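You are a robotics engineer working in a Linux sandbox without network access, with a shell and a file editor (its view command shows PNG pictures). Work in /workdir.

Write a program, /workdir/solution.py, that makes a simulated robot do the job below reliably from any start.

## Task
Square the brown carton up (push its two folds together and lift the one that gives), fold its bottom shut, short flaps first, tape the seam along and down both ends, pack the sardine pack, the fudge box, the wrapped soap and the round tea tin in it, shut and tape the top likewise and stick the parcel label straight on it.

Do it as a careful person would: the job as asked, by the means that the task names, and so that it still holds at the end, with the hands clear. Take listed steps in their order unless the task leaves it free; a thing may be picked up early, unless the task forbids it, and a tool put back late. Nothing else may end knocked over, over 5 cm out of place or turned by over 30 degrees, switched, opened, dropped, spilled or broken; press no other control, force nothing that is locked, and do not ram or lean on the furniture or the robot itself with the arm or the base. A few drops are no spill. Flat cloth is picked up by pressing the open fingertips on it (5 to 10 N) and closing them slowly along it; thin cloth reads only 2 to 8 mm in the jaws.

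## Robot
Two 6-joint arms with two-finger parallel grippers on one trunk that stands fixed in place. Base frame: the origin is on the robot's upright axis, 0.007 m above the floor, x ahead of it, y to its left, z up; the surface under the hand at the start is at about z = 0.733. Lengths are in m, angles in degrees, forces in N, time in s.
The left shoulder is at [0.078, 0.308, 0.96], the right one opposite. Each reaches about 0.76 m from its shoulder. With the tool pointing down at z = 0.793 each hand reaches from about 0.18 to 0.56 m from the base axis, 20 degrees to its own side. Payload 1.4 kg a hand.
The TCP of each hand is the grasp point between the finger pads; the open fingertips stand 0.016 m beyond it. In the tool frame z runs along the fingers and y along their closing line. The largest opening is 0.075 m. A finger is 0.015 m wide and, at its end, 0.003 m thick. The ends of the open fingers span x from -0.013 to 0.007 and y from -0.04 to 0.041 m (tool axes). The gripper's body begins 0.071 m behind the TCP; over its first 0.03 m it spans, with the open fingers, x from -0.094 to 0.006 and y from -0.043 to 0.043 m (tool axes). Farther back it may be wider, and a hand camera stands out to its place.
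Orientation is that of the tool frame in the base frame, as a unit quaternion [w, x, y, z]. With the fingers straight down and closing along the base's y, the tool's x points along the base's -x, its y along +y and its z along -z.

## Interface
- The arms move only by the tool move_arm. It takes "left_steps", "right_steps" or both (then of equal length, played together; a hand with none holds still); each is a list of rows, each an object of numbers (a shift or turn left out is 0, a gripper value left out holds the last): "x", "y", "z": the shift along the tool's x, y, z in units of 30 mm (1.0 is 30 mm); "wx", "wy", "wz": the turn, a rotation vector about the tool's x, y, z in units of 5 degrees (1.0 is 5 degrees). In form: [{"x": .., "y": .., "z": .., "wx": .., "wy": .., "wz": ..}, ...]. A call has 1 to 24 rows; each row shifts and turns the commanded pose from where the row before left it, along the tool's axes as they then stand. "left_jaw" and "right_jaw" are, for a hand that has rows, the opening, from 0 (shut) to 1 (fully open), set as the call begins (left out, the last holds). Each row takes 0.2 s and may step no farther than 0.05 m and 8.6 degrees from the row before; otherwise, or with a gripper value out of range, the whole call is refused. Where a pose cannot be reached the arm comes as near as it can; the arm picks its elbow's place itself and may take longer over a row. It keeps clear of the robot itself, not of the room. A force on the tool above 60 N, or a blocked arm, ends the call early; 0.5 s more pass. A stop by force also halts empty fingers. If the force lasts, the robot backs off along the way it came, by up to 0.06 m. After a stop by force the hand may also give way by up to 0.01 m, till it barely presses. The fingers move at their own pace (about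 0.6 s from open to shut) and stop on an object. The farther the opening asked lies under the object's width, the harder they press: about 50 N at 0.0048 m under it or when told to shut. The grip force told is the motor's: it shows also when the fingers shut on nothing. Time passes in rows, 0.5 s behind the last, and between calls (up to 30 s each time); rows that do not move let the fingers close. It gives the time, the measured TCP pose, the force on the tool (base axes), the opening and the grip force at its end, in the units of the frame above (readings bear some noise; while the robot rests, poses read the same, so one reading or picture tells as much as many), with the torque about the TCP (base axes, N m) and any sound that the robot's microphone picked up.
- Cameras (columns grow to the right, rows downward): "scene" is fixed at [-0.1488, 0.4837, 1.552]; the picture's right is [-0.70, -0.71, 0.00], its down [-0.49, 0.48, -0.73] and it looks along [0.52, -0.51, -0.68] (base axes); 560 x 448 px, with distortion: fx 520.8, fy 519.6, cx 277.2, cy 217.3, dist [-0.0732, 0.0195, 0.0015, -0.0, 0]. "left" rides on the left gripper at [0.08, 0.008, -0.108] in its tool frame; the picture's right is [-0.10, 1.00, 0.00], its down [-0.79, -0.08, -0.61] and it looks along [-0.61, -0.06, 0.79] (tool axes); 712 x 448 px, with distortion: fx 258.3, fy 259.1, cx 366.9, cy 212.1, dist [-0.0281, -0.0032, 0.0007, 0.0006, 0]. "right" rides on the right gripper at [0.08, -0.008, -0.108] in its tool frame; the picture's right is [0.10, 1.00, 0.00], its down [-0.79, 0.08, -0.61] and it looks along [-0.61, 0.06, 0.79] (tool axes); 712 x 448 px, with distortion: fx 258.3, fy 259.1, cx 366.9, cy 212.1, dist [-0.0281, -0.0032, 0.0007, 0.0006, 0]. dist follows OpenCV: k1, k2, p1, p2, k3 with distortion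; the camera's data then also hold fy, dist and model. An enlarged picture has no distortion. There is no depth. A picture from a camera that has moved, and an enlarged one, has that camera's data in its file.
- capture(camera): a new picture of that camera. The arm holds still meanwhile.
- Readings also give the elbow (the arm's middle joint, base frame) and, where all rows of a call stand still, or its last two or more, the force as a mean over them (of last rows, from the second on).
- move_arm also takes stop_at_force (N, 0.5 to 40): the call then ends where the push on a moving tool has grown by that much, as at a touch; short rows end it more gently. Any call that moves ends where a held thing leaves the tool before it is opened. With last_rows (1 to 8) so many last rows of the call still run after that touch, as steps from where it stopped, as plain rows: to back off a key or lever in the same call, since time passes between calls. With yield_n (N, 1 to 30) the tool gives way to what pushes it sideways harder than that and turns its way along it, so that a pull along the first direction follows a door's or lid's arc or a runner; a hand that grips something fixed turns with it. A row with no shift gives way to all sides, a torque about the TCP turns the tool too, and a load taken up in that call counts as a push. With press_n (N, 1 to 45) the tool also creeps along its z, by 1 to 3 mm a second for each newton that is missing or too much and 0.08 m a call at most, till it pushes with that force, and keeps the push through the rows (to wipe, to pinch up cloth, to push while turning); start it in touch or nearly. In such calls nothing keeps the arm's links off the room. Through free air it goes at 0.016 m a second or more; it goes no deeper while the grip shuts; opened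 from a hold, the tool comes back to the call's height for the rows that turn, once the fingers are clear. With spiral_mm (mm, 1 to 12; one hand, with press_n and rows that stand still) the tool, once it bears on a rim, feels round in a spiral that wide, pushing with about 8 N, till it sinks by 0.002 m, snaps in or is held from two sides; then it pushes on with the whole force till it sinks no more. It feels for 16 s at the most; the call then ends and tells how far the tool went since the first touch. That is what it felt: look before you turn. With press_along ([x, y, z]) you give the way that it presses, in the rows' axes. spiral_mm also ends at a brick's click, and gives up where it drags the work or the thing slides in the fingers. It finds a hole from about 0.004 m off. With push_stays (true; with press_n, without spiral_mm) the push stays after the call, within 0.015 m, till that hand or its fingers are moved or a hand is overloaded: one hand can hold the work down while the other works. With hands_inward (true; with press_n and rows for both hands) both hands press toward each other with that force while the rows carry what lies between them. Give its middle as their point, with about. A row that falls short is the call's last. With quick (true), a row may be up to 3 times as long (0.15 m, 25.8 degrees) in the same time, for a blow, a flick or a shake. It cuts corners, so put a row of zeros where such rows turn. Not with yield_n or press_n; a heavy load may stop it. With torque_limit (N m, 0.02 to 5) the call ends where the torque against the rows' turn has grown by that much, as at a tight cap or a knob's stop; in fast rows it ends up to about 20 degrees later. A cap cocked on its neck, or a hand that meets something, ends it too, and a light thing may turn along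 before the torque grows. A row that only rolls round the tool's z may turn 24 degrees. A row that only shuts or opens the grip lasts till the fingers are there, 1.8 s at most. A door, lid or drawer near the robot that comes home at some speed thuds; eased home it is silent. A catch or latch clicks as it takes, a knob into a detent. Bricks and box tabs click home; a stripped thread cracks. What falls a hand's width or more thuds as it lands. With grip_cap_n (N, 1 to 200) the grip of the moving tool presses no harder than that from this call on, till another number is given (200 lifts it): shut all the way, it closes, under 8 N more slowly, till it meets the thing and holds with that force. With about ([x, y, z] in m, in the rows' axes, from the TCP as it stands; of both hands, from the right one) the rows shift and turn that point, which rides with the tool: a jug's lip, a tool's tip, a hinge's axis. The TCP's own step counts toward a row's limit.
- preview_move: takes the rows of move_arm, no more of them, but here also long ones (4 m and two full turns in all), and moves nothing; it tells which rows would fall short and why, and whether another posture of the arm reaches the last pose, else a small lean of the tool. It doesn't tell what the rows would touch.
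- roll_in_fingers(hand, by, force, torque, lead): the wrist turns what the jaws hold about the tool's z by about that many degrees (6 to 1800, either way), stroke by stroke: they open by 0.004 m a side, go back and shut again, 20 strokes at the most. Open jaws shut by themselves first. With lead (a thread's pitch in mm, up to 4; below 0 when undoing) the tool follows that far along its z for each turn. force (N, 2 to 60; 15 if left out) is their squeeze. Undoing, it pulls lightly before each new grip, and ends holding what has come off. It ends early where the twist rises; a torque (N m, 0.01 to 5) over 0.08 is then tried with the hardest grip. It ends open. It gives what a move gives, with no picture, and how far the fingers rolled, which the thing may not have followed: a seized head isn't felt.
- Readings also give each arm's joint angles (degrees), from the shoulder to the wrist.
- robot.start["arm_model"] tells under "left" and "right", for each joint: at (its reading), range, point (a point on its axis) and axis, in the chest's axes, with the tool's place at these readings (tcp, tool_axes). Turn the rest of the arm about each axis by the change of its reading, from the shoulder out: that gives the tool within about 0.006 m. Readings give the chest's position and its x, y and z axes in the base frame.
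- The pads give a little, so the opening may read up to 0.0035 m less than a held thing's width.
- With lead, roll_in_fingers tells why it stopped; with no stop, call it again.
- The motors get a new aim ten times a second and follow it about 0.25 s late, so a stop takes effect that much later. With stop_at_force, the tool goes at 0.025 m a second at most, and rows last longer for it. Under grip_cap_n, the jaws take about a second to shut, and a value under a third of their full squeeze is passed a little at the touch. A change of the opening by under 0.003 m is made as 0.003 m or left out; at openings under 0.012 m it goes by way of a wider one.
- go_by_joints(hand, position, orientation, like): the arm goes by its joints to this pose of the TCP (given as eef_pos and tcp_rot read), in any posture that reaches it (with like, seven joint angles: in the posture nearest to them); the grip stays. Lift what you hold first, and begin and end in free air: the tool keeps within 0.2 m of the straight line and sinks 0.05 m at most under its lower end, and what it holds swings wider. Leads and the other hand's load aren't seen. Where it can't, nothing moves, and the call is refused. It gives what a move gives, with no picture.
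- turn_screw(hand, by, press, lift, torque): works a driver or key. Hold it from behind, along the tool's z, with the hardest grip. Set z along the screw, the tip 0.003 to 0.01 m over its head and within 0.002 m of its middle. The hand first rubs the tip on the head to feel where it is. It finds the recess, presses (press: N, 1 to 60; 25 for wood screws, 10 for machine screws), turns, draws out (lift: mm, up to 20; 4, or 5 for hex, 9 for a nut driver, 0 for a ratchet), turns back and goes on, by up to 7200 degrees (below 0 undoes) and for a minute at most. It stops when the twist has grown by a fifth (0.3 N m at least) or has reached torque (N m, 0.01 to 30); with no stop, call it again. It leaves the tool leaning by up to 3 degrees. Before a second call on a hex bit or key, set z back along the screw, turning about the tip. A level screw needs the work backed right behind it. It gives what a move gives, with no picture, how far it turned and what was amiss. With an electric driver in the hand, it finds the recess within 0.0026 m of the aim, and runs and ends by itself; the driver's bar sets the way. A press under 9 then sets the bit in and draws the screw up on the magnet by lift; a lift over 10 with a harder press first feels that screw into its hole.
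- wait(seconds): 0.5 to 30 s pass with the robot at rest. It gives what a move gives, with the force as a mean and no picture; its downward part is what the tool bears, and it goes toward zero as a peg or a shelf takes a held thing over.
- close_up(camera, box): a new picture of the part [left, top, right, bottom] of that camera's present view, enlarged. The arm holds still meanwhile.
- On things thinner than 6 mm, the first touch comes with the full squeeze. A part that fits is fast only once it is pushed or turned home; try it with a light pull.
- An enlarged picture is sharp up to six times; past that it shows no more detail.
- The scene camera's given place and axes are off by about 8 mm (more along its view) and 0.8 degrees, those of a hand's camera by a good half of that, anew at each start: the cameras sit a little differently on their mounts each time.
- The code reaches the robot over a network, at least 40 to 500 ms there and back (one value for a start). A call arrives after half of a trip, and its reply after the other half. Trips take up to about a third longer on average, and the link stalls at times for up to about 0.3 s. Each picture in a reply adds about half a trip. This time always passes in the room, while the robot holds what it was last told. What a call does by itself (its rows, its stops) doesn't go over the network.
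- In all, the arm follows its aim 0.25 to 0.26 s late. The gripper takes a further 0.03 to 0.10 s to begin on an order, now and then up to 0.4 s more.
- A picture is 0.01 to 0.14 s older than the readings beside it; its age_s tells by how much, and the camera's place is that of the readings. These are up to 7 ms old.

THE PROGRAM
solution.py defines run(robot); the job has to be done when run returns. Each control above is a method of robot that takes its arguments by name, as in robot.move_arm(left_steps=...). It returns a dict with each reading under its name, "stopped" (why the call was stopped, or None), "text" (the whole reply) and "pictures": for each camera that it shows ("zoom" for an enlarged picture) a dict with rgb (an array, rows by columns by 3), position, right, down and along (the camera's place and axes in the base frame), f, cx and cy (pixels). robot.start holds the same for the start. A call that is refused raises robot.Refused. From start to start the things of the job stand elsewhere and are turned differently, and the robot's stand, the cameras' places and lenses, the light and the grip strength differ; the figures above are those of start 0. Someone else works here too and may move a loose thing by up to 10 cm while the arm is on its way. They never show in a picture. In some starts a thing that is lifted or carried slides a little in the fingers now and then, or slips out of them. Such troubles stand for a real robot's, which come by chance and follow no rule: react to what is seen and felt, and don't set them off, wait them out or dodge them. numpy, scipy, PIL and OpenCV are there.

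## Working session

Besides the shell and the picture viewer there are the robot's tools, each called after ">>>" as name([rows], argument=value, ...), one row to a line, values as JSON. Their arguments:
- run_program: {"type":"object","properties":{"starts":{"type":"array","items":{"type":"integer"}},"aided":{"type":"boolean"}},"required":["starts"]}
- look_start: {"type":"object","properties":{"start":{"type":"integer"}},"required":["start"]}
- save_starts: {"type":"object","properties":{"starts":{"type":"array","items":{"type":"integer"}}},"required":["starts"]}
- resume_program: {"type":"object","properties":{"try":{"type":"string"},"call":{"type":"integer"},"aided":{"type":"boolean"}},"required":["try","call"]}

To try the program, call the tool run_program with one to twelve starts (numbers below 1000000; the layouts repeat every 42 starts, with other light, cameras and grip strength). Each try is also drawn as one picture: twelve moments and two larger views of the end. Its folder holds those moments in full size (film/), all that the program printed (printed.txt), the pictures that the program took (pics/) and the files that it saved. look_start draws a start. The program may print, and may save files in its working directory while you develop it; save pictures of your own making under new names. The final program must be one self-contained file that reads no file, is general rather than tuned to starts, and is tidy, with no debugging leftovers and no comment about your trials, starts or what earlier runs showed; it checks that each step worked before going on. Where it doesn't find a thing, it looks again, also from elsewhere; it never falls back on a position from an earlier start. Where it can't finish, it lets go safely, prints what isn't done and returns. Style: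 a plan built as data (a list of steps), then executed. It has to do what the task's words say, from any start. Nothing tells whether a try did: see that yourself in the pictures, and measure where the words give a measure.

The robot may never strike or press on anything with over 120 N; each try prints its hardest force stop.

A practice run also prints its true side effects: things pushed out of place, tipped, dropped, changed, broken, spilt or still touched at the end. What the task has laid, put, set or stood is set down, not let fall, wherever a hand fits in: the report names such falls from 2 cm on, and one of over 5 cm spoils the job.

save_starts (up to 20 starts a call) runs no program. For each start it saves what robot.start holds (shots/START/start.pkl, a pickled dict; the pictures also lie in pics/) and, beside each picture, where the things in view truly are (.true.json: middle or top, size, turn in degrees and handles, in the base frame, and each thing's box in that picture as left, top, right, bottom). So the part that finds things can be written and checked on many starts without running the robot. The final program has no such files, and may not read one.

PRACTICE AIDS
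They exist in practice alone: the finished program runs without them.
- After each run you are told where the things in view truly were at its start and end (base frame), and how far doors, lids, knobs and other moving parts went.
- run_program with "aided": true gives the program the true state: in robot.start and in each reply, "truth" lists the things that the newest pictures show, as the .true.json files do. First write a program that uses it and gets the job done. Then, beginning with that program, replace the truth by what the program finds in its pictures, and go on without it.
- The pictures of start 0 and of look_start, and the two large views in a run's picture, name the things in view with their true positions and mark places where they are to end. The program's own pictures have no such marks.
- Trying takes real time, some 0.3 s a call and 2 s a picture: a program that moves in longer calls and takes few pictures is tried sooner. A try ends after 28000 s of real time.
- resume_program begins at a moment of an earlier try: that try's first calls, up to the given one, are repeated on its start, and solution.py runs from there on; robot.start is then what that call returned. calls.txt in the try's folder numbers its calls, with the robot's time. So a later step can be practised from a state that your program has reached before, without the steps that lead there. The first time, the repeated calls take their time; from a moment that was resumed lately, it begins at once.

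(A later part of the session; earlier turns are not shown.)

>>> run_program(starts=[20,21,22,23,24,25,26,27,28,29,30], aided=true)

```text
start 20: the program ran to its end; ended at 2565 s after 1907 calls; force stops 0; side effects: gift gun is still touched; picture: runs/108_start20/film.png
truly, at the start (base frame, m): brown carton middle [0.3, -0.118, 0.746], turned -62.0 degrees; sardine pack middle [0.304, 0.342, 0.759], turned -164.0 degrees; brown carton inside top [0.261, -0.138, 0.833], turned -62.0 degrees; fudge box middle [0.319, 0.164, 0.762], turned 0.0 degrees; wrapped soap middle [0.194, 0.198, 0.758], turned -138.0 degrees; round tea tin middle [0.293, 0.08, 0.764], turned 16.0 degrees; parcel label middle [0.424, 0.205, 0.82], turned -87.0 degrees; brown carton left wall middle [0.284, -0.086, 0.753], turned to 2.0 degrees (shut 90.0, open 0.0); brown carton left bottom flap middle [0.204, -0.128, 0.753], turned to 0.0 degrees (shut 90.0, open 0.0); brown carton front bottom flap middle [0.217, -0.161, 0.746], turned to 0.0 degrees (shut 90.0, open 0.0); brown carton left top flap middle [0.364, -0.045, 0.753], turned to 0.0 degrees (shut 90.0, open 0.0); brown carton front top flap middle [0.383, -0.074, 0.746], turned to 0.0 degrees (shut 90.0, open 0.0); label feeder middle [0.45, 0.206, 0.782], turned -87.0 degrees; brown carton back wall middle [0.379, -0.268, 0.756], turned to 178.0 degrees (shut 90.0, open 0.0); brown carton back bottom flap middle [0.296, -0.312, 0.756], turned to 0.0 degrees (shut 90.0, open 0.0); brown carton back top flap middle [0.462, -0.224, 0.756], turned to 0.0 degrees (shut 90.0, open 0.0)
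truly, at the end (base frame, m): brown carton middle [0.482, -0.156, 0.797], turned -60.0 degrees; parcel label middle [0.424, 0.205, 0.82], turned -87.0 degrees; blue tape gun middle [0.439, -0.263, 0.981], turned 119.0 degrees; brown carton left top flap middle [0.368, -0.131, 0.844], turned to 90.0 degrees (shut 90.0, open 0.0); brown carton back top flap middle [0.369, -0.221, 0.847], turned to 90.3 degrees (shut 90.0, open 0.0); brown carton front top flap middle [0.445, -0.177, 0.847], turned to 90.3 degrees (shut 90.0, open 0.0); brown carton left wall middle [0.346, -0.093, 0.797], turned to 89.8 degrees (shut 90.0, open 0.0); brown carton back wall middle [0.332, -0.242, 0.797], turned to 90.2 degrees (shut 90.0, open 0.0); brown carton right top flap middle [0.446, -0.267, 0.844], turned to 90.0 degrees (shut 90.0, open 0.0); brown carton back bottom flap middle [0.369, -0.221, 0.746], turned to 90.0 degrees (shut 90.0, open 0.0); brown carton right wall middle [0.467, -0.305, 0.797], turned to 89.8 degrees (shut 90.0, open 0.0); carton leaflet middle [0.702, -0.092, 0.877], turned -78.0 degrees; label feeder middle [0.45, 0.206, 0.782], turned -87.0 degrees
truly, parts that move: brown carton left wall turns from 90 (shut) to 0 (open) degrees: 2 at the start, 2 to 135 on the way, 89.8 at the end; brown carton left bottom flap turns from 90 (shut) to 0 (open) degrees: 0 at the start, -1.2 to 142 on the way, 89.7 at the end; brown carton front bottom flap turns from 90 (shut) to 0 (open) degrees: 0 at the start, 0 to 90.3 on the way, 90 at the end; brown carton left top flap turns from 90 (shut) to 0 (open) degrees: 0 at the start, -1 to 125.6 on the way, 90 at the end; brown carton front top flap turns from 90 (shut) to 0 (open) degrees: 0 at the start, -2.8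 to 90.3 on the way, 90.3 at the end; brown carton back wall turns from 90 (shut) to 0 (open) degrees: 178 at the start, 45 to 178 on the way, 90.2 at the end; brown carton back bottom flap turns from 90 (shut) to 0 (open) degrees: 0 at the start, -16.2 to 90.3 on the way, 90 at the end; brown carton back top flap turns from 90 (shut) to 0 (open) degrees: 0 at the start, -0.5 to 90.3 on the way, 90.3 at the end
Could not set the carton handy for taping: the carton is not where it was put.
Could not set the carton handy for taping: the carton is not where it was put.
Could not set the carton handy for taping: the carton is not where it was put.
Could not set the carton handy for taping: the carton is not where it was put.
Could not tape the top: the left hand lacks reach or room.
Could not tape the top: the left hand lacks reach or room.
Could not tape the top: the left hand lacks reach or room.
Could not tape the top: the left hand lacks reach or room.
Could not tape the top: the left hand lacks reach or room.

start 21: the program ran to its end; ended at 2645 s after 1835 calls; force stops 0; side effects: none; picture: runs/108_start21/film.png
truly, at the start (base frame, m): brown carton middle [0.33, -0.24, 0.733], turned -88.0 degrees; sardine pack middle [0.219, 0.114, 0.744], turned 163.0 degrees; brown carton inside top [0.285, -0.242, 0.82], turned -88.0 degrees; fudge box middle [0.232, -0.09, 0.75], turned 5.0 degrees; wrapped soap middle [0.319, 0.071, 0.745], turned -88.0 degrees; round tea tin middle [0.356, -0.054, 0.752], turned -133.0 degrees; parcel label middle [0.444, 0.025, 0.807], turned -88.0 degrees; brown carton left wall middle [0.329, -0.205, 0.74], turned to 2.0 degrees (shut 90.0, open 0.0); brown carton left bottom flap middle [0.239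, -0.208, 0.74], turned to 0.0 degrees (shut 90.0, open 0.0); brown carton front bottom flap middle [0.236, -0.244, 0.733], turned to 0.0 degrees (shut 90.0, open 0.0); brown carton back wall middle [0.337, -0.41, 0.743], turned to 178.0 degrees (shut 90.0, open 0.0); brown carton left top flap middle [0.418, -0.201, 0.74], turned to 0.0 degrees (shut 90.0, open 0.0); brown carton front top flap middle [0.424, -0.236, 0.733], turned to 0.0 degrees (shut 90.0, open 0.0); brown carton back bottom flap middle [0.243, -0.413, 0.743], turned to 0.0 degrees (shut 90.0, open 0.0); brown carton back top flap middle [0.431, -0.406, 0.743], turned to 0.0 degrees (shut 90.0, open 0.0); label feeder middle [0.47, 0.026, 0.769], turned -88.0 degrees
truly, at the end (base frame, m): brown carton middle [0.484, -0.172, 0.784], turned -52.0 degrees; parcel label middle [0.419, -0.237, 0.836], turned -143.0 degrees; brown carton back wall middle [0.347, -0.278, 0.784], turned to 90.2 degrees (shut 90.0, open 0.0); brown carton back top flap middle [0.381, -0.252, 0.834], turned to 90.2 degrees (shut 90.0, open 0.0); brown carton left wall middle [0.341, -0.129, 0.784], turned to 89.8 degrees (shut 90.0, open 0.0); brown carton right top flap middle [0.464, -0.287, 0.831], turned to 89.9 degrees (shut 90.0, open 0.0); brown carton left top flap middle [0.367, -0.163, 0.831], turned to 89.9 degrees (shut 90.0, open 0.0); brown carton right wall middle [0.49, -0.322, 0.784], turned to 89.8 degrees (shut 90.0, open 0.0); brown carton front top flap middle [0.45, -0.198, 0.834], turned to 90.2 degrees (shut 90.0, open 0.0); label feeder middle [0.47, 0.026, 0.769], turned -88.0 degrees; brown carton left bottom flap middle [0.367, -0.163, 0.737], turned to 89.7 degrees (shut 90.0, open 0.0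); blue tape gun middle [0.36, -0.687, 0.76], turned 17.0 degrees
truly, parts that move: brown carton left wall turns from 90 (shut) to 0 (open) degrees: 2 at the start, 2 to 135 on the way, 89.8 at the end; brown carton left bottom flap turns from 90 (shut) to 0 (open) degrees: 0 at the start, -2.7 to 142.8 on the way, 89.7 at the end; brown carton front bottom flap turns from 90 (shut) to 0 (open) degrees: 0 at the start, -9.3 to 90.3 on the way, 90 at the end; brown carton back wall turns from 90 (shut) to 0 (open) degrees: 178 at the start, 45 to 178 on the way, 90.2 at the end; brown carton left top flap turns from 90 (shut) to 0 (open) degrees: 0 at the start, -1.1 to 118.5 on the way, 89.9 at the end; brown carton front top flap turns from 90 (shut) to 0 (open) degrees: 0 at the start, -3 to 90.3 on the way, 90.2 at the end; brown carton back bottom flap turns from 90 (shut) to 0 (open) degrees: 0 at the start, -7.3 to 90.3 on the way, 90 at the end; brown carton back top flap turns from 90 (shut) to 0 (open) degrees: 0 at the start, 0 to 90.3 on the way, 90.2 at the end
Could not pack the sardine pack: the fingers met something on their way to the sardine pack.
Could not fold the long top flaps: the long flaps sprang back too far.
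Could not fold the long top flaps: the long flaps sprang back too far.

start 22: the program ran to its end; ended at 1691 s after 1305 calls; force stops 0; side effects: none; picture: runs/108_start22/film.png
truly, at the start (base frame, m): brown carton middle [0.385, -0.159, 0.747], turned -93.0 degrees; sardine pack middle [0.343, 0.199, 0.76], turned 28.0 degrees; brown carton inside top [0.341, -0.157, 0.834], turned -93.0 degrees; fudge box middle [0.315, 0.049, 0.764], turned 40.0 degrees; wrapped soap middle [0.509, 0.211, 0.759], turned 98.0 degrees; round tea tin middle [0.458, 0.062, 0.764], turned 16.0 degrees; parcel label middle [0.608, 0.048, 0.821], turned -83.0 degrees; brown carton left bottom flap middle [0.297, -0.12, 0.754], turned to 0.0 degrees (shut 90.0, open 0.0); brown carton front bottom flap middle [0.292, -0.155, 0.747], turned to 0.0 degrees (shut 90.0, open 0.0); brown carton left wall middle [0.387, -0.124, 0.754], turned to 2.0 degrees (shut 90.0, open 0.0); brown carton left top flap middle [0.477, -0.129, 0.754], turned to 0.0 degrees (shut 90.0, open 0.0); brown carton front top flap middle [0.479, -0.164, 0.747], turned to 0.0 degrees (shut 90.0, open 0.0); brown carton back bottom flap middle [0.283, -0.324, 0.757], turned to 0.0 degrees (shut 90.0, open 0.0); brown carton back wall middle [0.377, -0.329, 0.757], turned to 178.0 degrees (shut 90.0, open 0.0); brown carton back top flap middle [0.471, -0.334, 0.757], turned to 0.0 degrees (shut 90.0, open 0.0); label feeder middle [0.633, 0.051, 0.783], turned -83.0 degrees
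truly, at the end (base frame, m): brown carton middle [0.369, -0.285, 0.882], turned -50.0 degrees; sardine pack middle [0.343, 0.199, 0.76], turned 28.0 degrees; brown carton inside top [0.435, -0.23, 0.926], turned -50.0 degrees; fudge box middle [0.315, 0.05, 0.764], turned 40.0 degrees; wrapped soap middle [0.509, 0.211, 0.759], turned 98.0 degrees; round tea tin middle [0.458, 0.062, 0.764], turned 16.0 degrees; parcel label middle [0.608, 0.048, 0.821], turned -83.0 degrees; brown carton front bottom flap middle [0.402, -0.258, 0.932], turned to 90.3 degrees (shut 90.0, open 0.0); brown carton right bottom flap middle [0.485, -0.29, 0.929], turned to 90.0 degrees (shut 90.0, open 0.0); brown carton front top flap middle [0.369, -0.285, 0.788], turned to 0.2 degrees (shut 90.0, open 0.0); brown carton right wall middle [0.513, -0.322, 0.882], turned to 90.2 degrees (shut 90.0, open 0.0); brown carton left bottom flap middle [0.384, -0.169, 0.929], turned to 90.0 degrees (shut 90.0, open 0.0); brown carton back bottom flap middle [0.468, -0.201, 0.932], turned to 90.3 degrees (shut 90.0, open 0.0); brown carton left wall middle [0.357, -0.136, 0.882], turned to 90.2 degrees (shut 90.0, open 0.0); brown carton right top flap middle [0.513, -0.323, 0.792], turned to -0.0 degrees (shut 90.0, open 0.0); blue tape gun middle [0.442, -0.547, 0.774], turned 22.0 degrees
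truly, parts that move: brown carton left bottom flap turns from 90 (shut) to 0 (open) degrees: 0 at the start, -1.3 to 136.1 on the way, 90 at the end; brown carton front bottom flap turns from 90 (shut) to 0 (open) degrees: 0 at the start, -3.6 to 90.3 on the way, 90.3 at the end; brown carton left wall turns from 90 (shut) to 0 (open) degrees: 2 at the start, 2 to 135 on the way, 90.2 at the end; brown carton left top flap turns from 90 (shut) to 0 (open) degrees: 0 at the start, 0 to 0 on the way, 0 at the end; brown carton front top flap turns from 90 (shut) to 0 (open) degrees: 0 at the start, -0.1 to 1.4 on the way, 0.2 at the end; brown carton back bottom flap turns from 90 (shut) to 0 (open) degrees: 0 at the start, -17.8 to 90.3 on the way, 90.3 at the end; brown carton back wall turns from 90 (shut) to 0 (open) degrees: 178 at the start, 45 to 178 on the way, 89.8 at the end; brown carton back top flap turns from 90 (shut) to 0 (open) degrees: 0 at the start, -0.1 to 1.2 on the way, 1 at the end
Could not tape the bottom: the tape did not stick all along.
Could not tape the bottom: the left hand lacks reach or room.
Could not tape the bottom: the left hand lacks reach or room.
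Could not tape the bottom: the tape did not stick all along.
Could not tape the bottom: the tape gun's roller left its way.
Could not tape the bottom: the left hand lacks reach or room.

start 23: the program ran to its end; ended at 2451 s after 1884 calls; force stops 0; side effects: gift fudge broken; picture: runs/108_start23/film.png
truly, at the start (base frame, m): brown carton middle [0.451, -0.136, 0.744], turned -78.0 degrees; sardine pack middle [0.267, 0.203, 0.755], turned -6.0 degrees; brown carton inside top [0.407, -0.145, 0.831], turned -78.0 degrees; fudge box middle [0.345, 0.028, 0.761], turned -104.0 degrees; wrapped soap middle [0.395, 0.211, 0.755], turned -160.0 degrees; round tea tin middle [0.457, 0.034, 0.762], turned 175.0 degrees; parcel label middle [0.518, 0.145, 0.817], turned -78.0 degrees; brown carton left bottom flap middle [0.355, -0.12, 0.751], turned to 0.0 degrees (shut 90.0, open 0.0); brown carton front bottom flap middle [0.359, -0.156, 0.744], turned to 0.0 degrees (shut 90.0, open 0.0); brown carton left wall middle [0.443, -0.102, 0.751], turned to 2.0 degrees (shut 90.0, open 0.0); brown carton back bottom flap middle [0.395, -0.322, 0.754], turned to 0.0 degrees (shut 90.0, open 0.0); brown carton back wall middle [0.486, -0.302, 0.754], turned to 178.0 degrees (shut 90.0, open 0.0); brown carton right bottom flap middle [0.406, -0.355, 0.747], turned to -0.0 degrees (shut 90.0, open 0.0); brown carton left top flap middle [0.531, -0.083, 0.751], turned to 0.0 degrees (shut 90.0, open 0.0); brown carton front top flap middle [0.542, -0.116, 0.744], turned to 0.0 degrees (shut 90.0, open 0.0); label feeder middle [0.543, 0.15, 0.78], turned -78.0 degrees
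truly, at the end (base frame, m): brown carton middle [0.499, -0.139, 0.794], turned -49.0 degrees; parcel label middle [0.431, -0.197, 0.847], turned -139.0 degrees; brown carton back top flap middle [0.401, -0.225, 0.845], turned to 90.2 degrees (shut 90.0, open 0.0); brown carton back wall middle [0.368, -0.253, 0.795], turned to 90.7 degrees (shut 90.0, open 0.0); brown carton right top flap middle [0.485, -0.256, 0.841], turned to 89.9 degrees (shut 90.0, open 0.0); brown carton left top flap middle [0.383, -0.136, 0.841], turned to 89.9 degrees (shut 90.0, open 0.0); label feeder middle [0.543, 0.15, 0.78], turned -78.0 degrees; brown carton left wall middle [0.354, -0.104, 0.794], turned to 89.3 degrees (shut 90.0, open 0.0); brown carton right wall middle [0.513, -0.289, 0.794], turned to 89.3 degrees (shut 90.0, open 0.0); brown carton back bottom flap middle [0.401, -0.225, 0.744], turned to 90.0 degrees (shut 90.0, open 0.0); brown carton front top flap middle [0.466, -0.167, 0.845], turned to 90.2 degrees (shut 90.0, open 0.0); blue tape gun middle [0.55, -0.567, 0.771], turned 30.0 degrees
truly, parts that move: brown carton left bottom flap turns from 90 (shut) to 0 (open) degrees: 0 at the start, -2.3 to 135.3 on the way, 89.7 at the end; brown carton front bottom flap turns from 90 (shut) to 0 (open) degrees: 0 at the start, -9.4 to 90.3 on the way, 90 at the end; brown carton left wall turns from 90 (shut) to 0 (open) degrees: 2 at the start, 2 to 135 on the way, 89.3 at the end; brown carton back bottom flap turns from 90 (shut) to 0 (open) degrees: 0 at the start, -17 to 90.3 on the way, 90 at the end; brown carton back wall turns from 90 (shut) to 0 (open) degrees: 178 at the start, 45 to 178 on the way, 90.7 at the end; brown carton right bottom flap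 turns from 90 (shut) to 0 (open) degrees: -0 at the start, -0 to 127.9 on the way, 89.7 at the end; brown carton left top flap turns from 90 (shut) to 0 (open) degrees: 0 at the start, -1.9 to 120.8 on the way, 89.9 at the end; brown carton front top flap turns from 90 (shut) to 0 (open) degrees: 0 at the start, -1.1 to 90.3 on the way, 90.2 at the end
Could not open the carton and stand it up: a fingertip met something above the table.
Could not open the carton and stand it up: the jaws missed the flap.
Could not tape the bottom: the tape did not stick all along.
Could not tape the bottom: the tape did not stick all along.
Could not pack the fudge box: the fudge box did not get down to its place.

start 24: the program ran to its end; ended at 1270 s after 766 calls; force stops 0; side effects: none; picture: runs/108_start24/film.png
truly, at the start (base frame, m): brown carton middle [0.293, -0.375, 0.737], turned -125.0 degrees; sardine pack middle [0.378, 0.081, 0.748], turned 76.0 degrees; brown carton inside top [0.257, -0.35, 0.824], turned -125.0 degrees; fudge box middle [0.251, -0.143, 0.752], turned -20.0 degrees; wrapped soap middle [0.444, -0.12, 0.748], turned -28.0 degrees; round tea tin middle [0.348, -0.191, 0.756], turned -135.0 degrees; parcel label middle [0.517, -0.227, 0.81], turned -134.0 degrees; brown carton left wall middle [0.313, -0.347, 0.744], turned to 2.0 degrees (shut 90.0, open 0.0); brown carton left bottom flap middle [0.239, -0.295, 0.744], turned to 0.0 degrees (shut 90.0, open 0.0); brown carton front bottom flap middle [0.216, -0.322, 0.737], turned to 0.0 degrees (shut 90.0, open 0.0); brown carton left top flap middle [0.387, -0.398, 0.744], turned to 0.0 degrees (shut 90.0, open 0.0); brown carton front top flap middle [0.37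, -0.429, 0.737], turned to 0.0 degrees (shut 90.0, open 0.0); brown carton back wall middle [0.197, -0.515, 0.747], turned to 178.0 degrees (shut 90.0, open 0.0); brown carton back bottom flap middle [0.12, -0.462, 0.747], turned to 0.0 degrees (shut 90.0, open 0.0); brown carton back top flap middle [0.274, -0.569, 0.747], turned to 0.0 degrees (shut 90.0, open 0.0); brown carton right wall middle [0.177, -0.544, 0.74], turned to 2.0 degrees (shut 90.0, open 0.0)
truly, at the end (base frame, m): brown carton middle [0.288, -0.252, 0.737], turned -95.0 degrees; sardine pack middle [0.378, 0.081, 0.748], turned 76.0 degrees; brown carton inside top [0.244, -0.247, 0.824], turned -95.0 degrees; fudge box middle [0.427, -0.554, 0.752], turned -136.0 degrees; wrapped soap middle [0.452, -0.081, 0.748], turned -45.0 degrees; round tea tin middle [0.396, -0.012, 0.756], turned -127.0 degrees; parcel label middle [0.517, -0.227, 0.811], turned -134.0 degrees; brown carton back wall middle [0.273, -0.42, 0.752], turned to 176.3 degrees (shut 90.0, open 0.0); brown carton back bottom flap middle [0.179, -0.412, 0.752], turned to -0.2 degrees (shut 90.0, open 0.0); brown carton left wall middle [0.292, -0.216, 0.746], turned to 3.7 degrees (shut 90.0, open 0.0); brown carton right wall middle [0.269, -0.456, 0.742], turned to 3.7 degrees (shut 90.0, open 0.0); brown carton front bottom flap middle [0.195, -0.243, 0.737], turned to 0.5 degrees (shut 90.0, open 0.0); brown carton back top flap middle [0.366, -0.429, 0.752], turned to 0.3 degrees (shut 90.0, open 0.0); brown carton left bottom flap middle [0.202, -0.208, 0.747], turned to -0.5 degrees (shut 90.0, open 0.0); brown carton right bottom flap middle [0.18, -0.447, 0.743], turned to 0.5 degrees (shut 90.0, open 0.0); brown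 carton front top flap middle [0.382, -0.26, 0.737], turned to 0.2 degrees (shut 90.0, open 0.0)
truly, parts that move: brown carton left wall turns from 90 (shut) to 0 (open) degrees: 2 at the start, 2 to 19.3 on the way, 3.7 at the end; brown carton left bottom flap turns from 90 (shut) to 0 (open) degrees: 0 at the start, -4.9 to 0.8 on the way, -0.5 at the end; brown carton front bottom flap turns from 90 (shut) to 0 (open) degrees: 0 at the start, 0 to 3 on the way, 0.5 at the end; brown carton left top flap turns from 90 (shut) to 0 (open) degrees: 0 at the start, 0 to 0.1 on the way, 0.1 at the end; brown carton front top flap turns from 90 (shut) to 0 (open) degrees: 0 at the start, 0 to 0.4 on the way, 0.2 at the end; brown carton back wall turns from 90 (shut) to 0 (open) degrees: 178 at the start, 160.7 to 178 on the way, 176.3 at the end; brown carton back bottom flap turns from 90 (shut) to 0 (open) degrees: 0 at the start, -0.5 to 3.9 on the way, -0.2 at the end; brown carton back top flap turns from 90 (shut) to 0 (open) degrees: 0 at the start, -0.8 to 0.3 on the way, 0.3 at the end
Could not open the carton and stand it up: the carton did not open.
Could not open the carton and stand it up: the carton did not open.
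Could not open the carton and stand it up: the carton did not open.
Could not open the carton and stand it up: the carton did not open.
Could not open the carton and stand it up: the right hand was held up.
Could not open the carton and stand it up: the right hand was held up.

start 25: the program ran to its end; ended at 1056 s after 689 calls; force stops 0; side effects: none; picture: runs/108_start25/film.png
truly, at the start (base frame, m): brown carton middle [0.534, -0.347, 0.737], turned -94.0 degrees; sardine pack middle [0.37, 0.06, 0.75], turned 55.0 degrees; brown carton inside top [0.489, -0.344, 0.824], turned -94.0 degrees; fudge box middle [0.4, -0.096, 0.755], turned 102.0 degrees; wrapped soap middle [0.509, 0.004, 0.749], turned 175.0 degrees; round tea tin middle [0.513, -0.162, 0.754], turned -92.0 degrees; parcel label middle [0.621, -0.076, 0.81], turned -113.0 degrees; brown carton left bottom flap middle [0.446, -0.306, 0.744], turned to 0.0 degrees (shut 90.0, open 0.0); brown carton front bottom flap middle [0.44, -0.34, 0.737], turned to 0.0 degrees (shut 90.0, open 0.0); brown carton left wall middle [0.536, -0.312, 0.744], turned to 2.0 degrees (shut 90.0, open 0.0); brown carton back bottom flap middle [0.428, -0.51, 0.747], turned to 0.0 degrees (shut 90.0, open 0.0); brown carton right bottom flap middle [0.43, -0.545, 0.74], turned to -0.0 degrees (shut 90.0, open 0.0); brown carton back wall middle [0.522, -0.516, 0.747], turned to 178.0 degrees (shut 90.0, open 0.0); brown carton left top flap middle [0.626, -0.318, 0.744], turned to 0.0 degrees (shut 90.0, open 0.0); brown carton front top flap middle [0.627, -0.353, 0.737], turned to 0.0 degrees (shut 90.0, open 0.0); brown carton right wall middle [0.519, -0.552, 0.74], turned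 to 2.0 degrees (shut 90.0, open 0.0)
truly, at the end (base frame, m): brown carton middle [0.352, -0.271, 0.872], turned -50.0 degrees; sardine pack middle [0.368, 0.061, 0.75], turned 54.0 degrees; fudge box middle [0.422, 0.025, 0.755], turned 47.0 degrees; wrapped soap middle [0.323, -0.03, 0.749], turned 45.0 degrees; round tea tin middle [0.304, -0.378, 0.754], turned -100.0 degrees; parcel label middle [0.621, -0.076, 0.81], turned -113.0 degrees; brown carton front bottom flap middle [0.378, -0.249, 0.949], turned to 51.6 degrees (shut 90.0, open 0.0); brown carton right bottom flap middle [0.47, -0.276, 0.92], turned to 87.5 degrees (shut 90.0, open 0.0); brown carton front top flap middle [0.353, -0.271, 0.778], turned to 0.7 degrees (shut 90.0, open 0.0); brown carton left bottom flap middle [0.369, -0.155, 0.92], turned to 87.5 degrees (shut 90.0, open 0.0); brown carton right wall middle [0.497, -0.309, 0.872], turned to 89.9 degrees (shut 90.0, open 0.0); brown carton back bottom flap middle [0.46, -0.182, 0.949], turned to 52.6 degrees (shut 90.0, open 0.0); brown carton left wall middle [0.342, -0.122, 0.872], turned to 89.9 degrees (shut 90.0, open 0.0); brown carton right top flap middle [0.497, -0.31, 0.782], turned to -0.1 degrees (shut 90.0, open 0.0); brown carton back wall middle [0.486, -0.16, 0.872], turned to 90.1 degrees (shut 90.0, open 0.0); brown carton left top flap middle [0.342, -0.123, 0.782], turned to 1.3 degrees (shut 90.0, open 0.0)
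truly, parts that move: brown carton left bottom flap turns from 90 (shut) to 0 (open) degrees: 0 at the start, -0.8 to 137.9 on the way, 87.5 at the end; brown carton front bottom flap turns from 90 (shut) to 0 (open) degrees: 0 at the start, -3.5 to 90.1 on the way, 51.6 at the end; brown carton left wall turns from 90 (shut) to 0 (open) degrees: 2 at the start, 2 to 134.7 on the way, 89.9 at the end; brown carton back bottom flap turns from 90 (shut) to 0 (open) degrees: 0 at the start, -7.5 to 90.3 on the way, 52.6 at the end; brown carton right bottom flap turns from 90 (shut) to 0 (open) degrees: -0 at the start, -2.5 to 133.4 on the way, 87.5 at the end; brown carton back wall turns from 90 (shut) to 0 (open) degrees: 178 at the start, 45.3 to 178 on the way, 90.1 at the end; brown carton left top flap turns from 90 (shut) to 0 (open) degrees: 0 at the start, 0 to 1.4 on the way, 1.3 at the end; brown carton front top flap turns from 90 (shut) to 0 (open) degrees: 0 at the start, 0 to 2.3 on the way, 0.7 at the end
Could not tape the bottom: the right hand lacks reach or room.
Could not tape the bottom: the right hand lacks reach or room.
Could not tape the bottom: the right hand lacks reach or room.
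Could not tape the bottom: the right hand lacks reach or room.
Could not tape the bottom: the right hand lacks reach or room.
Could not tape the bottom: the right hand lacks reach or room.

start 26: the program ran to its end; ended at 2470 s after 1582 calls; force stops 1, the hardest at 60 N; side effects: none; picture: runs/108_start26/film.png
truly, at the start (base frame, m): brown carton middle [0.483, -0.251, 0.742], turned -47.0 degrees; sardine pack middle [0.361, 0.168, 0.753], turned 54.0 degrees; brown carton inside top [0.45, -0.282, 0.828], turned -47.0 degrees; fudge box middle [0.425, -0.029, 0.759], turned 170.0 degrees; wrapped soap middle [0.506, 0.107, 0.754], turned -136.0 degrees; round tea tin middle [0.507, 0.245, 0.759], turned 35.0 degrees; parcel label middle [0.624, 0.083, 0.815], turned -113.0 degrees; brown carton left bottom flap middle [0.393, -0.287, 0.749], turned to 0.0 degrees (shut 90.0, open 0.0); brown carton left wall middle [0.459, -0.226, 0.749], turned to 2.0 degrees (shut 90.0, open 0.0); brown carton front bottom flap middle [0.414, -0.315, 0.742], turned to 0.1 degrees (shut 90.0, open 0.0); brown carton left top flap middle [0.524, -0.164, 0.749], turned to 0.0 degrees (shut 90.0, open 0.0); brown carton front top flap middle [0.551, -0.188, 0.742], turned to 0.0 degrees (shut 90.0, open 0.0); brown carton back bottom flap middle [0.53, -0.44, 0.751], turned to 0.0 degrees (shut 90.0, open 0.0); brown carton back wall middle [0.598, -0.376, 0.751], turned to 178.0 degrees (shut 90.0, open 0.0); brown carton back top flap middle [0.667, -0.312, 0.752], turned to -0.0 degrees (shut 90.0, open 0.0); label feeder middle [0.648, 0.073, 0.777], turned -113.0 degrees
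truly, at the end (base frame, m): brown carton middle [0.501, -0.145, 0.792], turned -51.0 degrees; parcel label middle [0.434, -0.211, 0.845], turned -142.0 degrees; brown carton back top flap middle [0.4, -0.228, 0.843], turned to 90.1 degrees (shut 90.0, open 0.0); brown carton back wall middle [0.366, -0.255, 0.792], turned to 90.6 degrees (shut 90.0, open 0.0); brown carton right top flap middle [0.482, -0.262, 0.839], turned to 89.9 degrees (shut 90.0, open 0.0); brown carton left wall middle [0.357, -0.105, 0.792], turned to 89.4 degrees (shut 90.0, open 0.0); brown carton left top flap middle [0.384, -0.138, 0.839], turned to 89.9 degrees (shut 90.0, open 0.0); brown carton right wall middle [0.509, -0.295, 0.792], turned to 89.4 degrees (shut 90.0, open 0.0); brown carton front top flap middle [0.467, -0.172, 0.843], turned to 90.2 degrees (shut 90.0, open 0.0); blue tape gun middle [0.502, -0.622, 0.769], turned -1.0 degrees; label feeder middle [0.648, 0.073, 0.777], turned -113.0 degrees
truly, parts that move: brown carton left bottom flap turns from 90 (shut) to 0 (open) degrees: 0 at the start, -0.5 to 137.1 on the way, 89.7 at the end; brown carton left wall turns from 90 (shut) to 0 (open) degrees: 2 at the start, 2 to 135 on the way, 89.4 at the end; brown carton front bottom flap turns from 90 (shut) to 0 (open) degrees: 0.1 at the start, 0.1 to 90.3 on the way, 90 at the end; brown carton left top flap turns from 90 (shut) to 0 (open) degrees: 0 at the start, 0 to 123.9 on the way, 89.9 at the end; brown carton front top flap turns from 90 (shut) to 0 (open) degrees: 0 at the start, -3.5 to 90.3 on the way, 90.2 at the end; brown carton back bottom flap turns from 90 (shut) to 0 (open) degrees: 0 at the start, -5.9 to 90.3 on the way, 90 at the end;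 brown carton back wall turns from 90 (shut) to 0 (open) degrees: 178 at the start, 45 to 178 on the way, 90.6 at the end; brown carton back top flap turns from 90 (shut) to 0 (open) degrees: -0 at the start, -1.5 to 90.3 on the way, 90.1 at the end
Could not tape the bottom: the fingers met something on their way to the tape gun.
Could not put the tape gun back: stopped in row 7 (right hand): the held thing left the tool; the commanded pose is now the measured one.
Could not put the tape gun back: stopped in row 2 (right hand): the force on the tool passed its limit at 60 N (the readings are from after the stop); the commanded pose is now the measured one.

start 27: the program ran to its end; ended at 351 s after 247 calls; force stops 0; side effects: none; picture: runs/108_start27/film.png
truly, at the start (base frame, m): brown carton middle [0.463, -0.193, 0.751], turned -81.0 degrees; sardine pack middle [0.264, 0.27, 0.762], turned 137.0 degrees; brown carton inside top [0.419, -0.2, 0.837], turned -81.0 degrees; fudge box middle [0.258, 0.009, 0.767], turned 115.0 degrees; wrapped soap middle [0.47, 0.239, 0.763], turned 141.0 degrees; round tea tin middle [0.332, 0.166, 0.769], turned 57.0 degrees; parcel label middle [0.445, 0.077, 0.824], turned -61.0 degrees; brown carton left bottom flap middle [0.368, -0.172, 0.758], turned to 0.0 degrees (shut 90.0, open 0.0); brown carton front bottom flap middle [0.37, -0.207, 0.751], turned to 0.0 degrees (shut 90.0, open 0.0); brown carton left wall middle [0.457, -0.158, 0.758], turned to 2.0 degrees (shut 90.0, open 0.0); brown carton back bottom flap middle [0.396, -0.375, 0.761], turned to 0.0 degrees (shut 90.0, open 0.0); brown carton right bottom flap middle [0.405, -0.409, 0.754], turned to -0.0 degrees (shut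 90.0, open 0.0); brown carton left top flap middle [0.546, -0.145, 0.758], turned to 0.0 degrees (shut 90.0, open 0.0); brown carton back wall middle [0.489, -0.361, 0.761], turned to 178.0 degrees (shut 90.0, open 0.0); brown carton front top flap middle [0.555, -0.179, 0.751], turned to 0.0 degrees (shut 90.0, open 0.0); label feeder middle [0.468, 0.09, 0.786], turned -61.0 degrees
truly, at the end (base frame, m): brown carton middle [0.482, -0.185, 0.751], turned -77.0 degrees; sardine pack middle [0.264, 0.27, 0.762], turned 137.0 degrees; brown carton inside top [0.439, -0.195, 0.838], turned -77.0 degrees; fudge box middle [0.274, 0.099, 0.767], turned 135.0 degrees; wrapped soap middle [0.47, 0.239, 0.763], turned 141.0 degrees; round tea tin middle [0.332, 0.166, 0.769], turned 57.0 degrees; parcel label middle [0.445, 0.077, 0.824], turned -61.0 degrees; brown carton back bottom flap middle [0.43, -0.372, 0.76], turned to 0.4 degrees (shut 90.0, open 0.0); brown carton right bottom flap middle [0.442, -0.405, 0.754], turned to -0.1 degrees (shut 90.0, open 0.0); label feeder middle [0.468, 0.09, 0.786], turned -61.0 degrees; blue tape gun middle [0.443, -0.568, 0.778], turned 18.0 degrees; brown carton back wall middle [0.521, -0.351, 0.761], turned to 178.0 degrees (shut 90.0, open 0.0); brown carton right wall middle [0.529, -0.385, 0.754], turned to 2.0 degrees (shut 90.0, open 0.0); brown carton front bottom flap middle [0.391, -0.207, 0.751], turned to 0.0 degrees (shut 90.0, open 0.0); brown carton left bottom flap middle [0.387, -0.172, 0.758], turned to 0.0 degrees (shut 90.0, open 0.0); brown carton back top flap middle [0.613, -0.329, 0.761], turned to 0.0 degrees (shut 90.0, open 0.0)
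truly, parts that move: brown carton left bottom flap turns from 90 (shut) to 0 (open) degrees: 0 at the start, 0 to 0 on the way, 0 at the end; brown carton front bottom flap turns from 90 (shut) to 0 (open) degrees: 0 at the start, 0 to 0 on the way, 0 at the end; brown carton left wall turns from 90 (shut) to 0 (open) degrees: 2 at the start, 2 to 2 on the way, 2 at the end; brown carton back bottom flap turns from 90 (shut) to 0 (open) degrees: 0 at the start, 0 to 0.4 on the way, 0.4 at the end; brown carton right bottom flap turns from 90 (shut) to 0 (open) degrees: -0 at the start, -0.1 to -0 on the way, -0.1 at the end; brown carton left top flap turns from 90 (shut) to 0 (open) degrees: 0 at the start, 0 to 0 on the way, 0 at the end; brown carton back wall turns from 90 (shut) to 0 (open) degrees: 178 at the start, 178 to 178 on the way, 178 at the end; brown carton front top flap turns from 90 (shut) to 0 (open) degrees: 0 at the start, 0 to 0 on the way, 0 at the end
Could not open the carton and stand it up: the right hand lacks reach or room.
Could not open the carton and stand it up: the right hand lacks reach or room.
Could not open the carton and stand it up: the right hand lacks reach or room.
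Could not open the carton and stand it up: the right hand lacks reach or room.
Could not open the carton and stand it up: the right hand lacks reach or room.
Could not open the carton and stand it up: the right hand lacks reach or room.

start 28: the program ran to its end; ended at 1731 s after 1309 calls; force stops 0; side effects: none; picture: runs/108_start28/film.png
truly, at the start (base frame, m): brown carton middle [0.37, -0.117, 0.75], turned -66.0 degrees; sardine pack middle [0.442, 0.264, 0.761], turned -2.0 degrees; brown carton inside top [0.329, -0.135, 0.837], turned -66.0 degrees; fudge box middle [0.362, 0.079, 0.767], turned 158.0 degrees; wrapped soap middle [0.319, 0.182, 0.763], turned -133.0 degrees; round tea tin middle [0.516, 0.069, 0.767], turned 9.0 degrees; parcel label middle [0.598, 0.038, 0.823], turned -90.0 degrees; brown carton left bottom flap middle [0.273, -0.121, 0.757], turned to 0.0 degrees (shut 90.0, open 0.0); brown carton front bottom flap middle [0.284, -0.155, 0.75], turned to 0.0 degrees (shut 90.0, open 0.0); brown carton left wall middle [0.356, -0.085, 0.757], turned to 2.0 degrees (shut 90.0, open 0.0); brown carton left top flap middle [0.438, -0.048, 0.757], turned to 0.0 degrees (shut 90.0, open 0.0); brown carton front top flap middle [0.456, -0.079, 0.75], turned to 0.0 degrees (shut 90.0, open 0.0); brown carton back bottom flap middle [0.353, -0.31, 0.76], turned to 0.0 degrees (shut 90.0, open 0.0); brown carton back wall middle [0.438, -0.272, 0.76], turned to 178.0 degrees (shut 90.0, open 0.0); brown carton right bottom flap middle [0.37, -0.341, 0.753], turned to -0.0 degrees (shut 90.0, open 0.0); brown carton back top flap middle [0.524, -0.234, 0.76], turned to 0.0 degrees (shut 90.0, open 0.0)
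truly, at the end (base frame, m): brown carton middle [0.48, -0.146, 0.801], turned -52.0 degrees; parcel label middle [0.413, -0.195, 0.853], turned -142.0 degrees; brown carton back wall middle [0.342, -0.252, 0.801], turned to 90.1 degrees (shut 90.0, open 0.0); brown carton back top flap middle [0.377, -0.226, 0.851], turned to 90.2 degrees (shut 90.0, open 0.0); brown carton right top flap middle [0.459, -0.261, 0.847], turned to 89.9 degrees (shut 90.0, open 0.0); brown carton left top flap middle [0.363, -0.137, 0.847], turned to 89.9 degrees (shut 90.0, open 0.0); brown carton left wall middle [0.336, -0.103, 0.801], turned to 89.9 degrees (shut 90.0, open 0.0); brown carton back bottom flap middle [0.377, -0.226, 0.75], turned to 90.0 degrees (shut 90.0, open 0.0); brown carton right wall middle [0.485, -0.295, 0.801], turned to 89.9 degrees (shut 90.0, open 0.0); brown carton front top flap middle [0.446, -0.172, 0.851], turned to 90.2 degrees (shut 90.0, open 0.0); blue tape gun middle [0.43, -0.595, 0.777], turned 15.0 degrees; label feeder middle [0.624, 0.038, 0.786], turned -90.0 degrees
truly, parts that move: brown carton left bottom flap turns from 90 (shut) to 0 (open) degrees: 0 at the start, -2 to 138.2 on the way, 89.7 at the end; brown carton front bottom flap turns from 90 (shut) to 0 (open) degrees: 0 at the start, -0.2 to 90.3 on the way, 90 at the end; brown carton left wall turns from 90 (shut) to 0 (open) degrees: 2 at the start, 2 to 135 on the way, 89.9 at the end; brown carton left top flap turns from 90 (shut) to 0 (open) degrees: 0 at the start, 0 to 125.3 on the way, 89.9 at the end; brown carton front top flap turns from 90 (shut) to 0 (open) degrees: 0 at the start, -0.2 to 90.3 on the way, 90.2 at the end; brown carton back bottom flap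 turns from 90 (shut) to 0 (open) degrees: 0 at the start, -17.3 to 90.3 on the way, 90 at the end; brown carton back wall turns from 90 (shut) to 0 (open) degrees: 178 at the start, 45 to 178 on the way, 90.1 at the end; brown carton right bottom flap turns from 90 (shut) to 0 (open) degrees: -0 at the start, -0.9 to 128.4 on the way, 89.7 at the end

start 29: the program ran to its end; ended at 2262 s after 1438 calls; force stops 0; side effects: none; picture: runs/108_start29/film.png
truly, at the start (base frame, m): brown carton middle [0.387, -0.13, 0.74], turned -74.0 degrees; sardine pack middle [0.302, 0.28, 0.752], turned -65.0 degrees; brown carton inside top [0.344, -0.143, 0.826], turned -74.0 degrees; fudge box middle [0.331, 0.145, 0.756], turned 84.0 degrees; wrapped soap middle [0.506, 0.18, 0.752], turned -102.0 degrees; round tea tin middle [0.415, 0.1, 0.759], turned -68.0 degrees; parcel label middle [0.586, 0.116, 0.813], turned -90.0 degrees; brown carton left bottom flap middle [0.291, -0.122, 0.746], turned to 0.0 degrees (shut 90.0, open 0.0); brown carton front bottom flap middle [0.297, -0.157, 0.74], turned to 0.0 degrees (shut 90.0, open 0.0); brown carton left wall middle [0.377, -0.097, 0.746], turned to 2.0 degrees (shut 90.0, open 0.0); brown carton left top flap middle [0.464, -0.072, 0.746], turned to 0.0 degrees (shut 90.0, open 0.0); brown carton back bottom flap middle [0.344, -0.32, 0.749], turned to 0.0 degrees (shut 90.0, open 0.0); brown carton front top flap middle [0.477, -0.104, 0.74], turned to 0.0 degrees (shut 90.0, open 0.0); brown carton back wall middle [0.434, -0.294, 0.749], turned to 178.0 degrees (shut 90.0, open 0.0); brown carton back top flap middle [0.525, -0.268, 0.749], turned to 0.0 degrees (shut 90.0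, open 0.0); label feeder middle [0.612, 0.116, 0.775], turned -90.0 degrees
truly, at the end (base frame, m): brown carton middle [0.454, -0.143, 0.79], turned -51.0 degrees; parcel label middle [0.388, -0.216, 0.843], turned -141.0 degrees; brown carton back top flap middle [0.353, -0.226, 0.841], turned to 90.2 degrees (shut 90.0, open 0.0); brown carton back wall middle [0.319, -0.253, 0.79], turned to 90.8 degrees (shut 90.0, open 0.0); brown carton right top flap middle [0.435, -0.259, 0.837], turned to 89.9 degrees (shut 90.0, open 0.0); brown carton right wall middle [0.462, -0.293, 0.79], turned to 89.2 degrees (shut 90.0, open 0.0); brown carton front top flap middle [0.42, -0.169, 0.841], turned to 90.2 degrees (shut 90.0, open 0.0); brown carton left top flap middle [0.338, -0.136, 0.837], turned to 89.9 degrees (shut 90.0, open 0.0); brown carton left wall middle [0.31, -0.102, 0.79], turned to 89.2 degrees (shut 90.0, open 0.0); blue tape gun middle [0.367, -0.591, 0.767], turned 14.0 degrees; brown carton front bottom flap middle [0.42, -0.17, 0.74], turned to 90.0 degrees (shut 90.0, open 0.0); label feeder middle [0.612, 0.116, 0.775], turned -90.0 degrees
truly, parts that move: brown carton left bottom flap turns from 90 (shut) to 0 (open) degrees: 0 at the start, -2.3 to 143 on the way, 89.7 at the end; brown carton front bottom flap turns from 90 (shut) to 0 (open) degrees: 0 at the start, -1.6 to 90.3 on the way, 90 at the end; brown carton left wall turns from 90 (shut) to 0 (open) degrees: 2 at the start, 2 to 135 on the way, 89.2 at the end; brown carton left top flap turns from 90 (shut) to 0 (open) degrees: 0 at the start, -2.3 to 120.2 on the way, 89.9 at the end; brown carton back bottom flap turns from 90 (shut) to 0 (open) degrees: 0 at the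 start, -16.9 to 90.3 on the way, 90 at the end; brown carton front top flap turns from 90 (shut) to 0 (open) degrees: 0 at the start, -0.9 to 90.3 on the way, 90.2 at the end; brown carton back wall turns from 90 (shut) to 0 (open) degrees: 178 at the start, 45 to 178 on the way, 90.8 at the end; brown carton back top flap turns from 90 (shut) to 0 (open) degrees: 0 at the start, -0.5 to 90.3 on the way, 90.2 at the end
Could not pack the sardine pack: the jaws missed the sardine pack.

start 30: the program ran to its end; ended at 2178 s after 1457 calls; force stops 0; side effects: gift fudge broken; picture: runs/108_start30/film.png
truly, at the start (base frame, m): brown carton middle [0.431, -0.29, 0.74], turned -65.0 degrees; sardine pack middle [0.324, 0.159, 0.751], turned -149.0 degrees; brown carton inside top [0.391, -0.309, 0.826], turned -65.0 degrees; fudge box middle [0.336, 0.007, 0.756], turned 173.0 degrees; wrapped soap middle [0.293, -0.071, 0.751], turned 92.0 degrees; round tea tin middle [0.487, -0.075, 0.759], turned -37.0 degrees; parcel label middle [0.573, 0.041, 0.813], turned -87.0 degrees; brown carton left bottom flap middle [0.335, -0.296, 0.747], turned to 0.0 degrees (shut 90.0, open 0.0); brown carton front bottom flap middle [0.346, -0.33, 0.74], turned to 0.0 degrees (shut 90.0, open 0.0); brown carton left wall middle [0.416, -0.258, 0.747], turned to 2.0 degrees (shut 90.0, open 0.0); brown carton back bottom flap middle [0.419, -0.483, 0.749], turned to 0.0 degrees (shut 90.0, open 0.0); brown carton left top flap middle [0.498, -0.22, 0.747], turned to 0.0 degrees (shut 90.0, open 0.0); brown carton front top flap middle [0.516, -0.25, 0.74], turned to 0.0 degrees (shut 90.0, open 0.0); brown carton back wall middle [0.504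, -0.443, 0.749], turned to 178.0 degrees (shut 90.0, open 0.0); brown carton right bottom flap middle [0.437, -0.514, 0.743], turned to -0.0 degrees (shut 90.0, open 0.0); brown carton back top flap middle [0.589, -0.403, 0.749], turned to 0.0 degrees (shut 90.0, open 0.0)
truly, at the end (base frame, m): brown carton middle [0.505, -0.16, 0.79], turned -62.0 degrees; parcel label middle [0.431, -0.202, 0.843], turned -152.0 degrees; brown carton back wall middle [0.353, -0.243, 0.79], turned to 90.2 degrees (shut 90.0, open 0.0); brown carton back top flap middle [0.391, -0.222, 0.841], turned to 90.1 degrees (shut 90.0, open 0.0); brown carton right top flap middle [0.466, -0.271, 0.837], turned to 89.9 degrees (shut 90.0, open 0.0); brown carton left top flap middle [0.392, -0.132, 0.837], turned to 89.9 degrees (shut 90.0, open 0.0); brown carton right wall middle [0.487, -0.309, 0.79], turned to 89.8 degrees (shut 90.0, open 0.0); brown carton left wall middle [0.371, -0.094, 0.79], turned to 89.8 degrees (shut 90.0, open 0.0); brown carton front top flap middle [0.467, -0.18, 0.841], turned to 90.2 degrees (shut 90.0, open 0.0); label feeder middle [0.599, 0.042, 0.775], turned -87.0 degrees; blue tape gun middle [0.46, -0.651, 0.767], turned 24.0 degrees
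truly, parts that move: brown carton left bottom flap turns from 90 (shut) to 0 (open) degrees: 0 at the start, 0 to 140.5 on the way, 89.7 at the end; brown carton front bottom flap turns from 90 (shut) to 0 (open) degrees: 0 at the start, -1.5 to 90.3 on the way, 90 at the end; brown carton left wall turns from 90 (shut) to 0 (open) degrees: 2 at the start, 2 to 135 on the way, 89.8 at the end; brown carton back bottom flap turns from 90 (shut) to 0 (open) degrees: 0 at the start, -6.6 to 90.3 on the way, 90 at the end; brown carton left top flap turns from 90 (shut) to 0 (open) degrees: 0 at the start, 0 to 119 on the way, 89.9 at the end; brown carton front top flap turns from 90 (shut) to 0 (open) degrees: 0 at the start, -1.7 to 90.3 on the way, 90.2 at the end; brown carton back wall turns from 90 (shut) to 0 (open) degrees: 178 at the start, 45 to 178 on the way, 90.2 at the end; brown carton right bottom flap turns from 90 (shut) to 0 (open) degrees: -0 at the start, -1.4 to 131 on the way, 89.7 at the end
Could not pack the sardine pack: a pose was out of reach.
```

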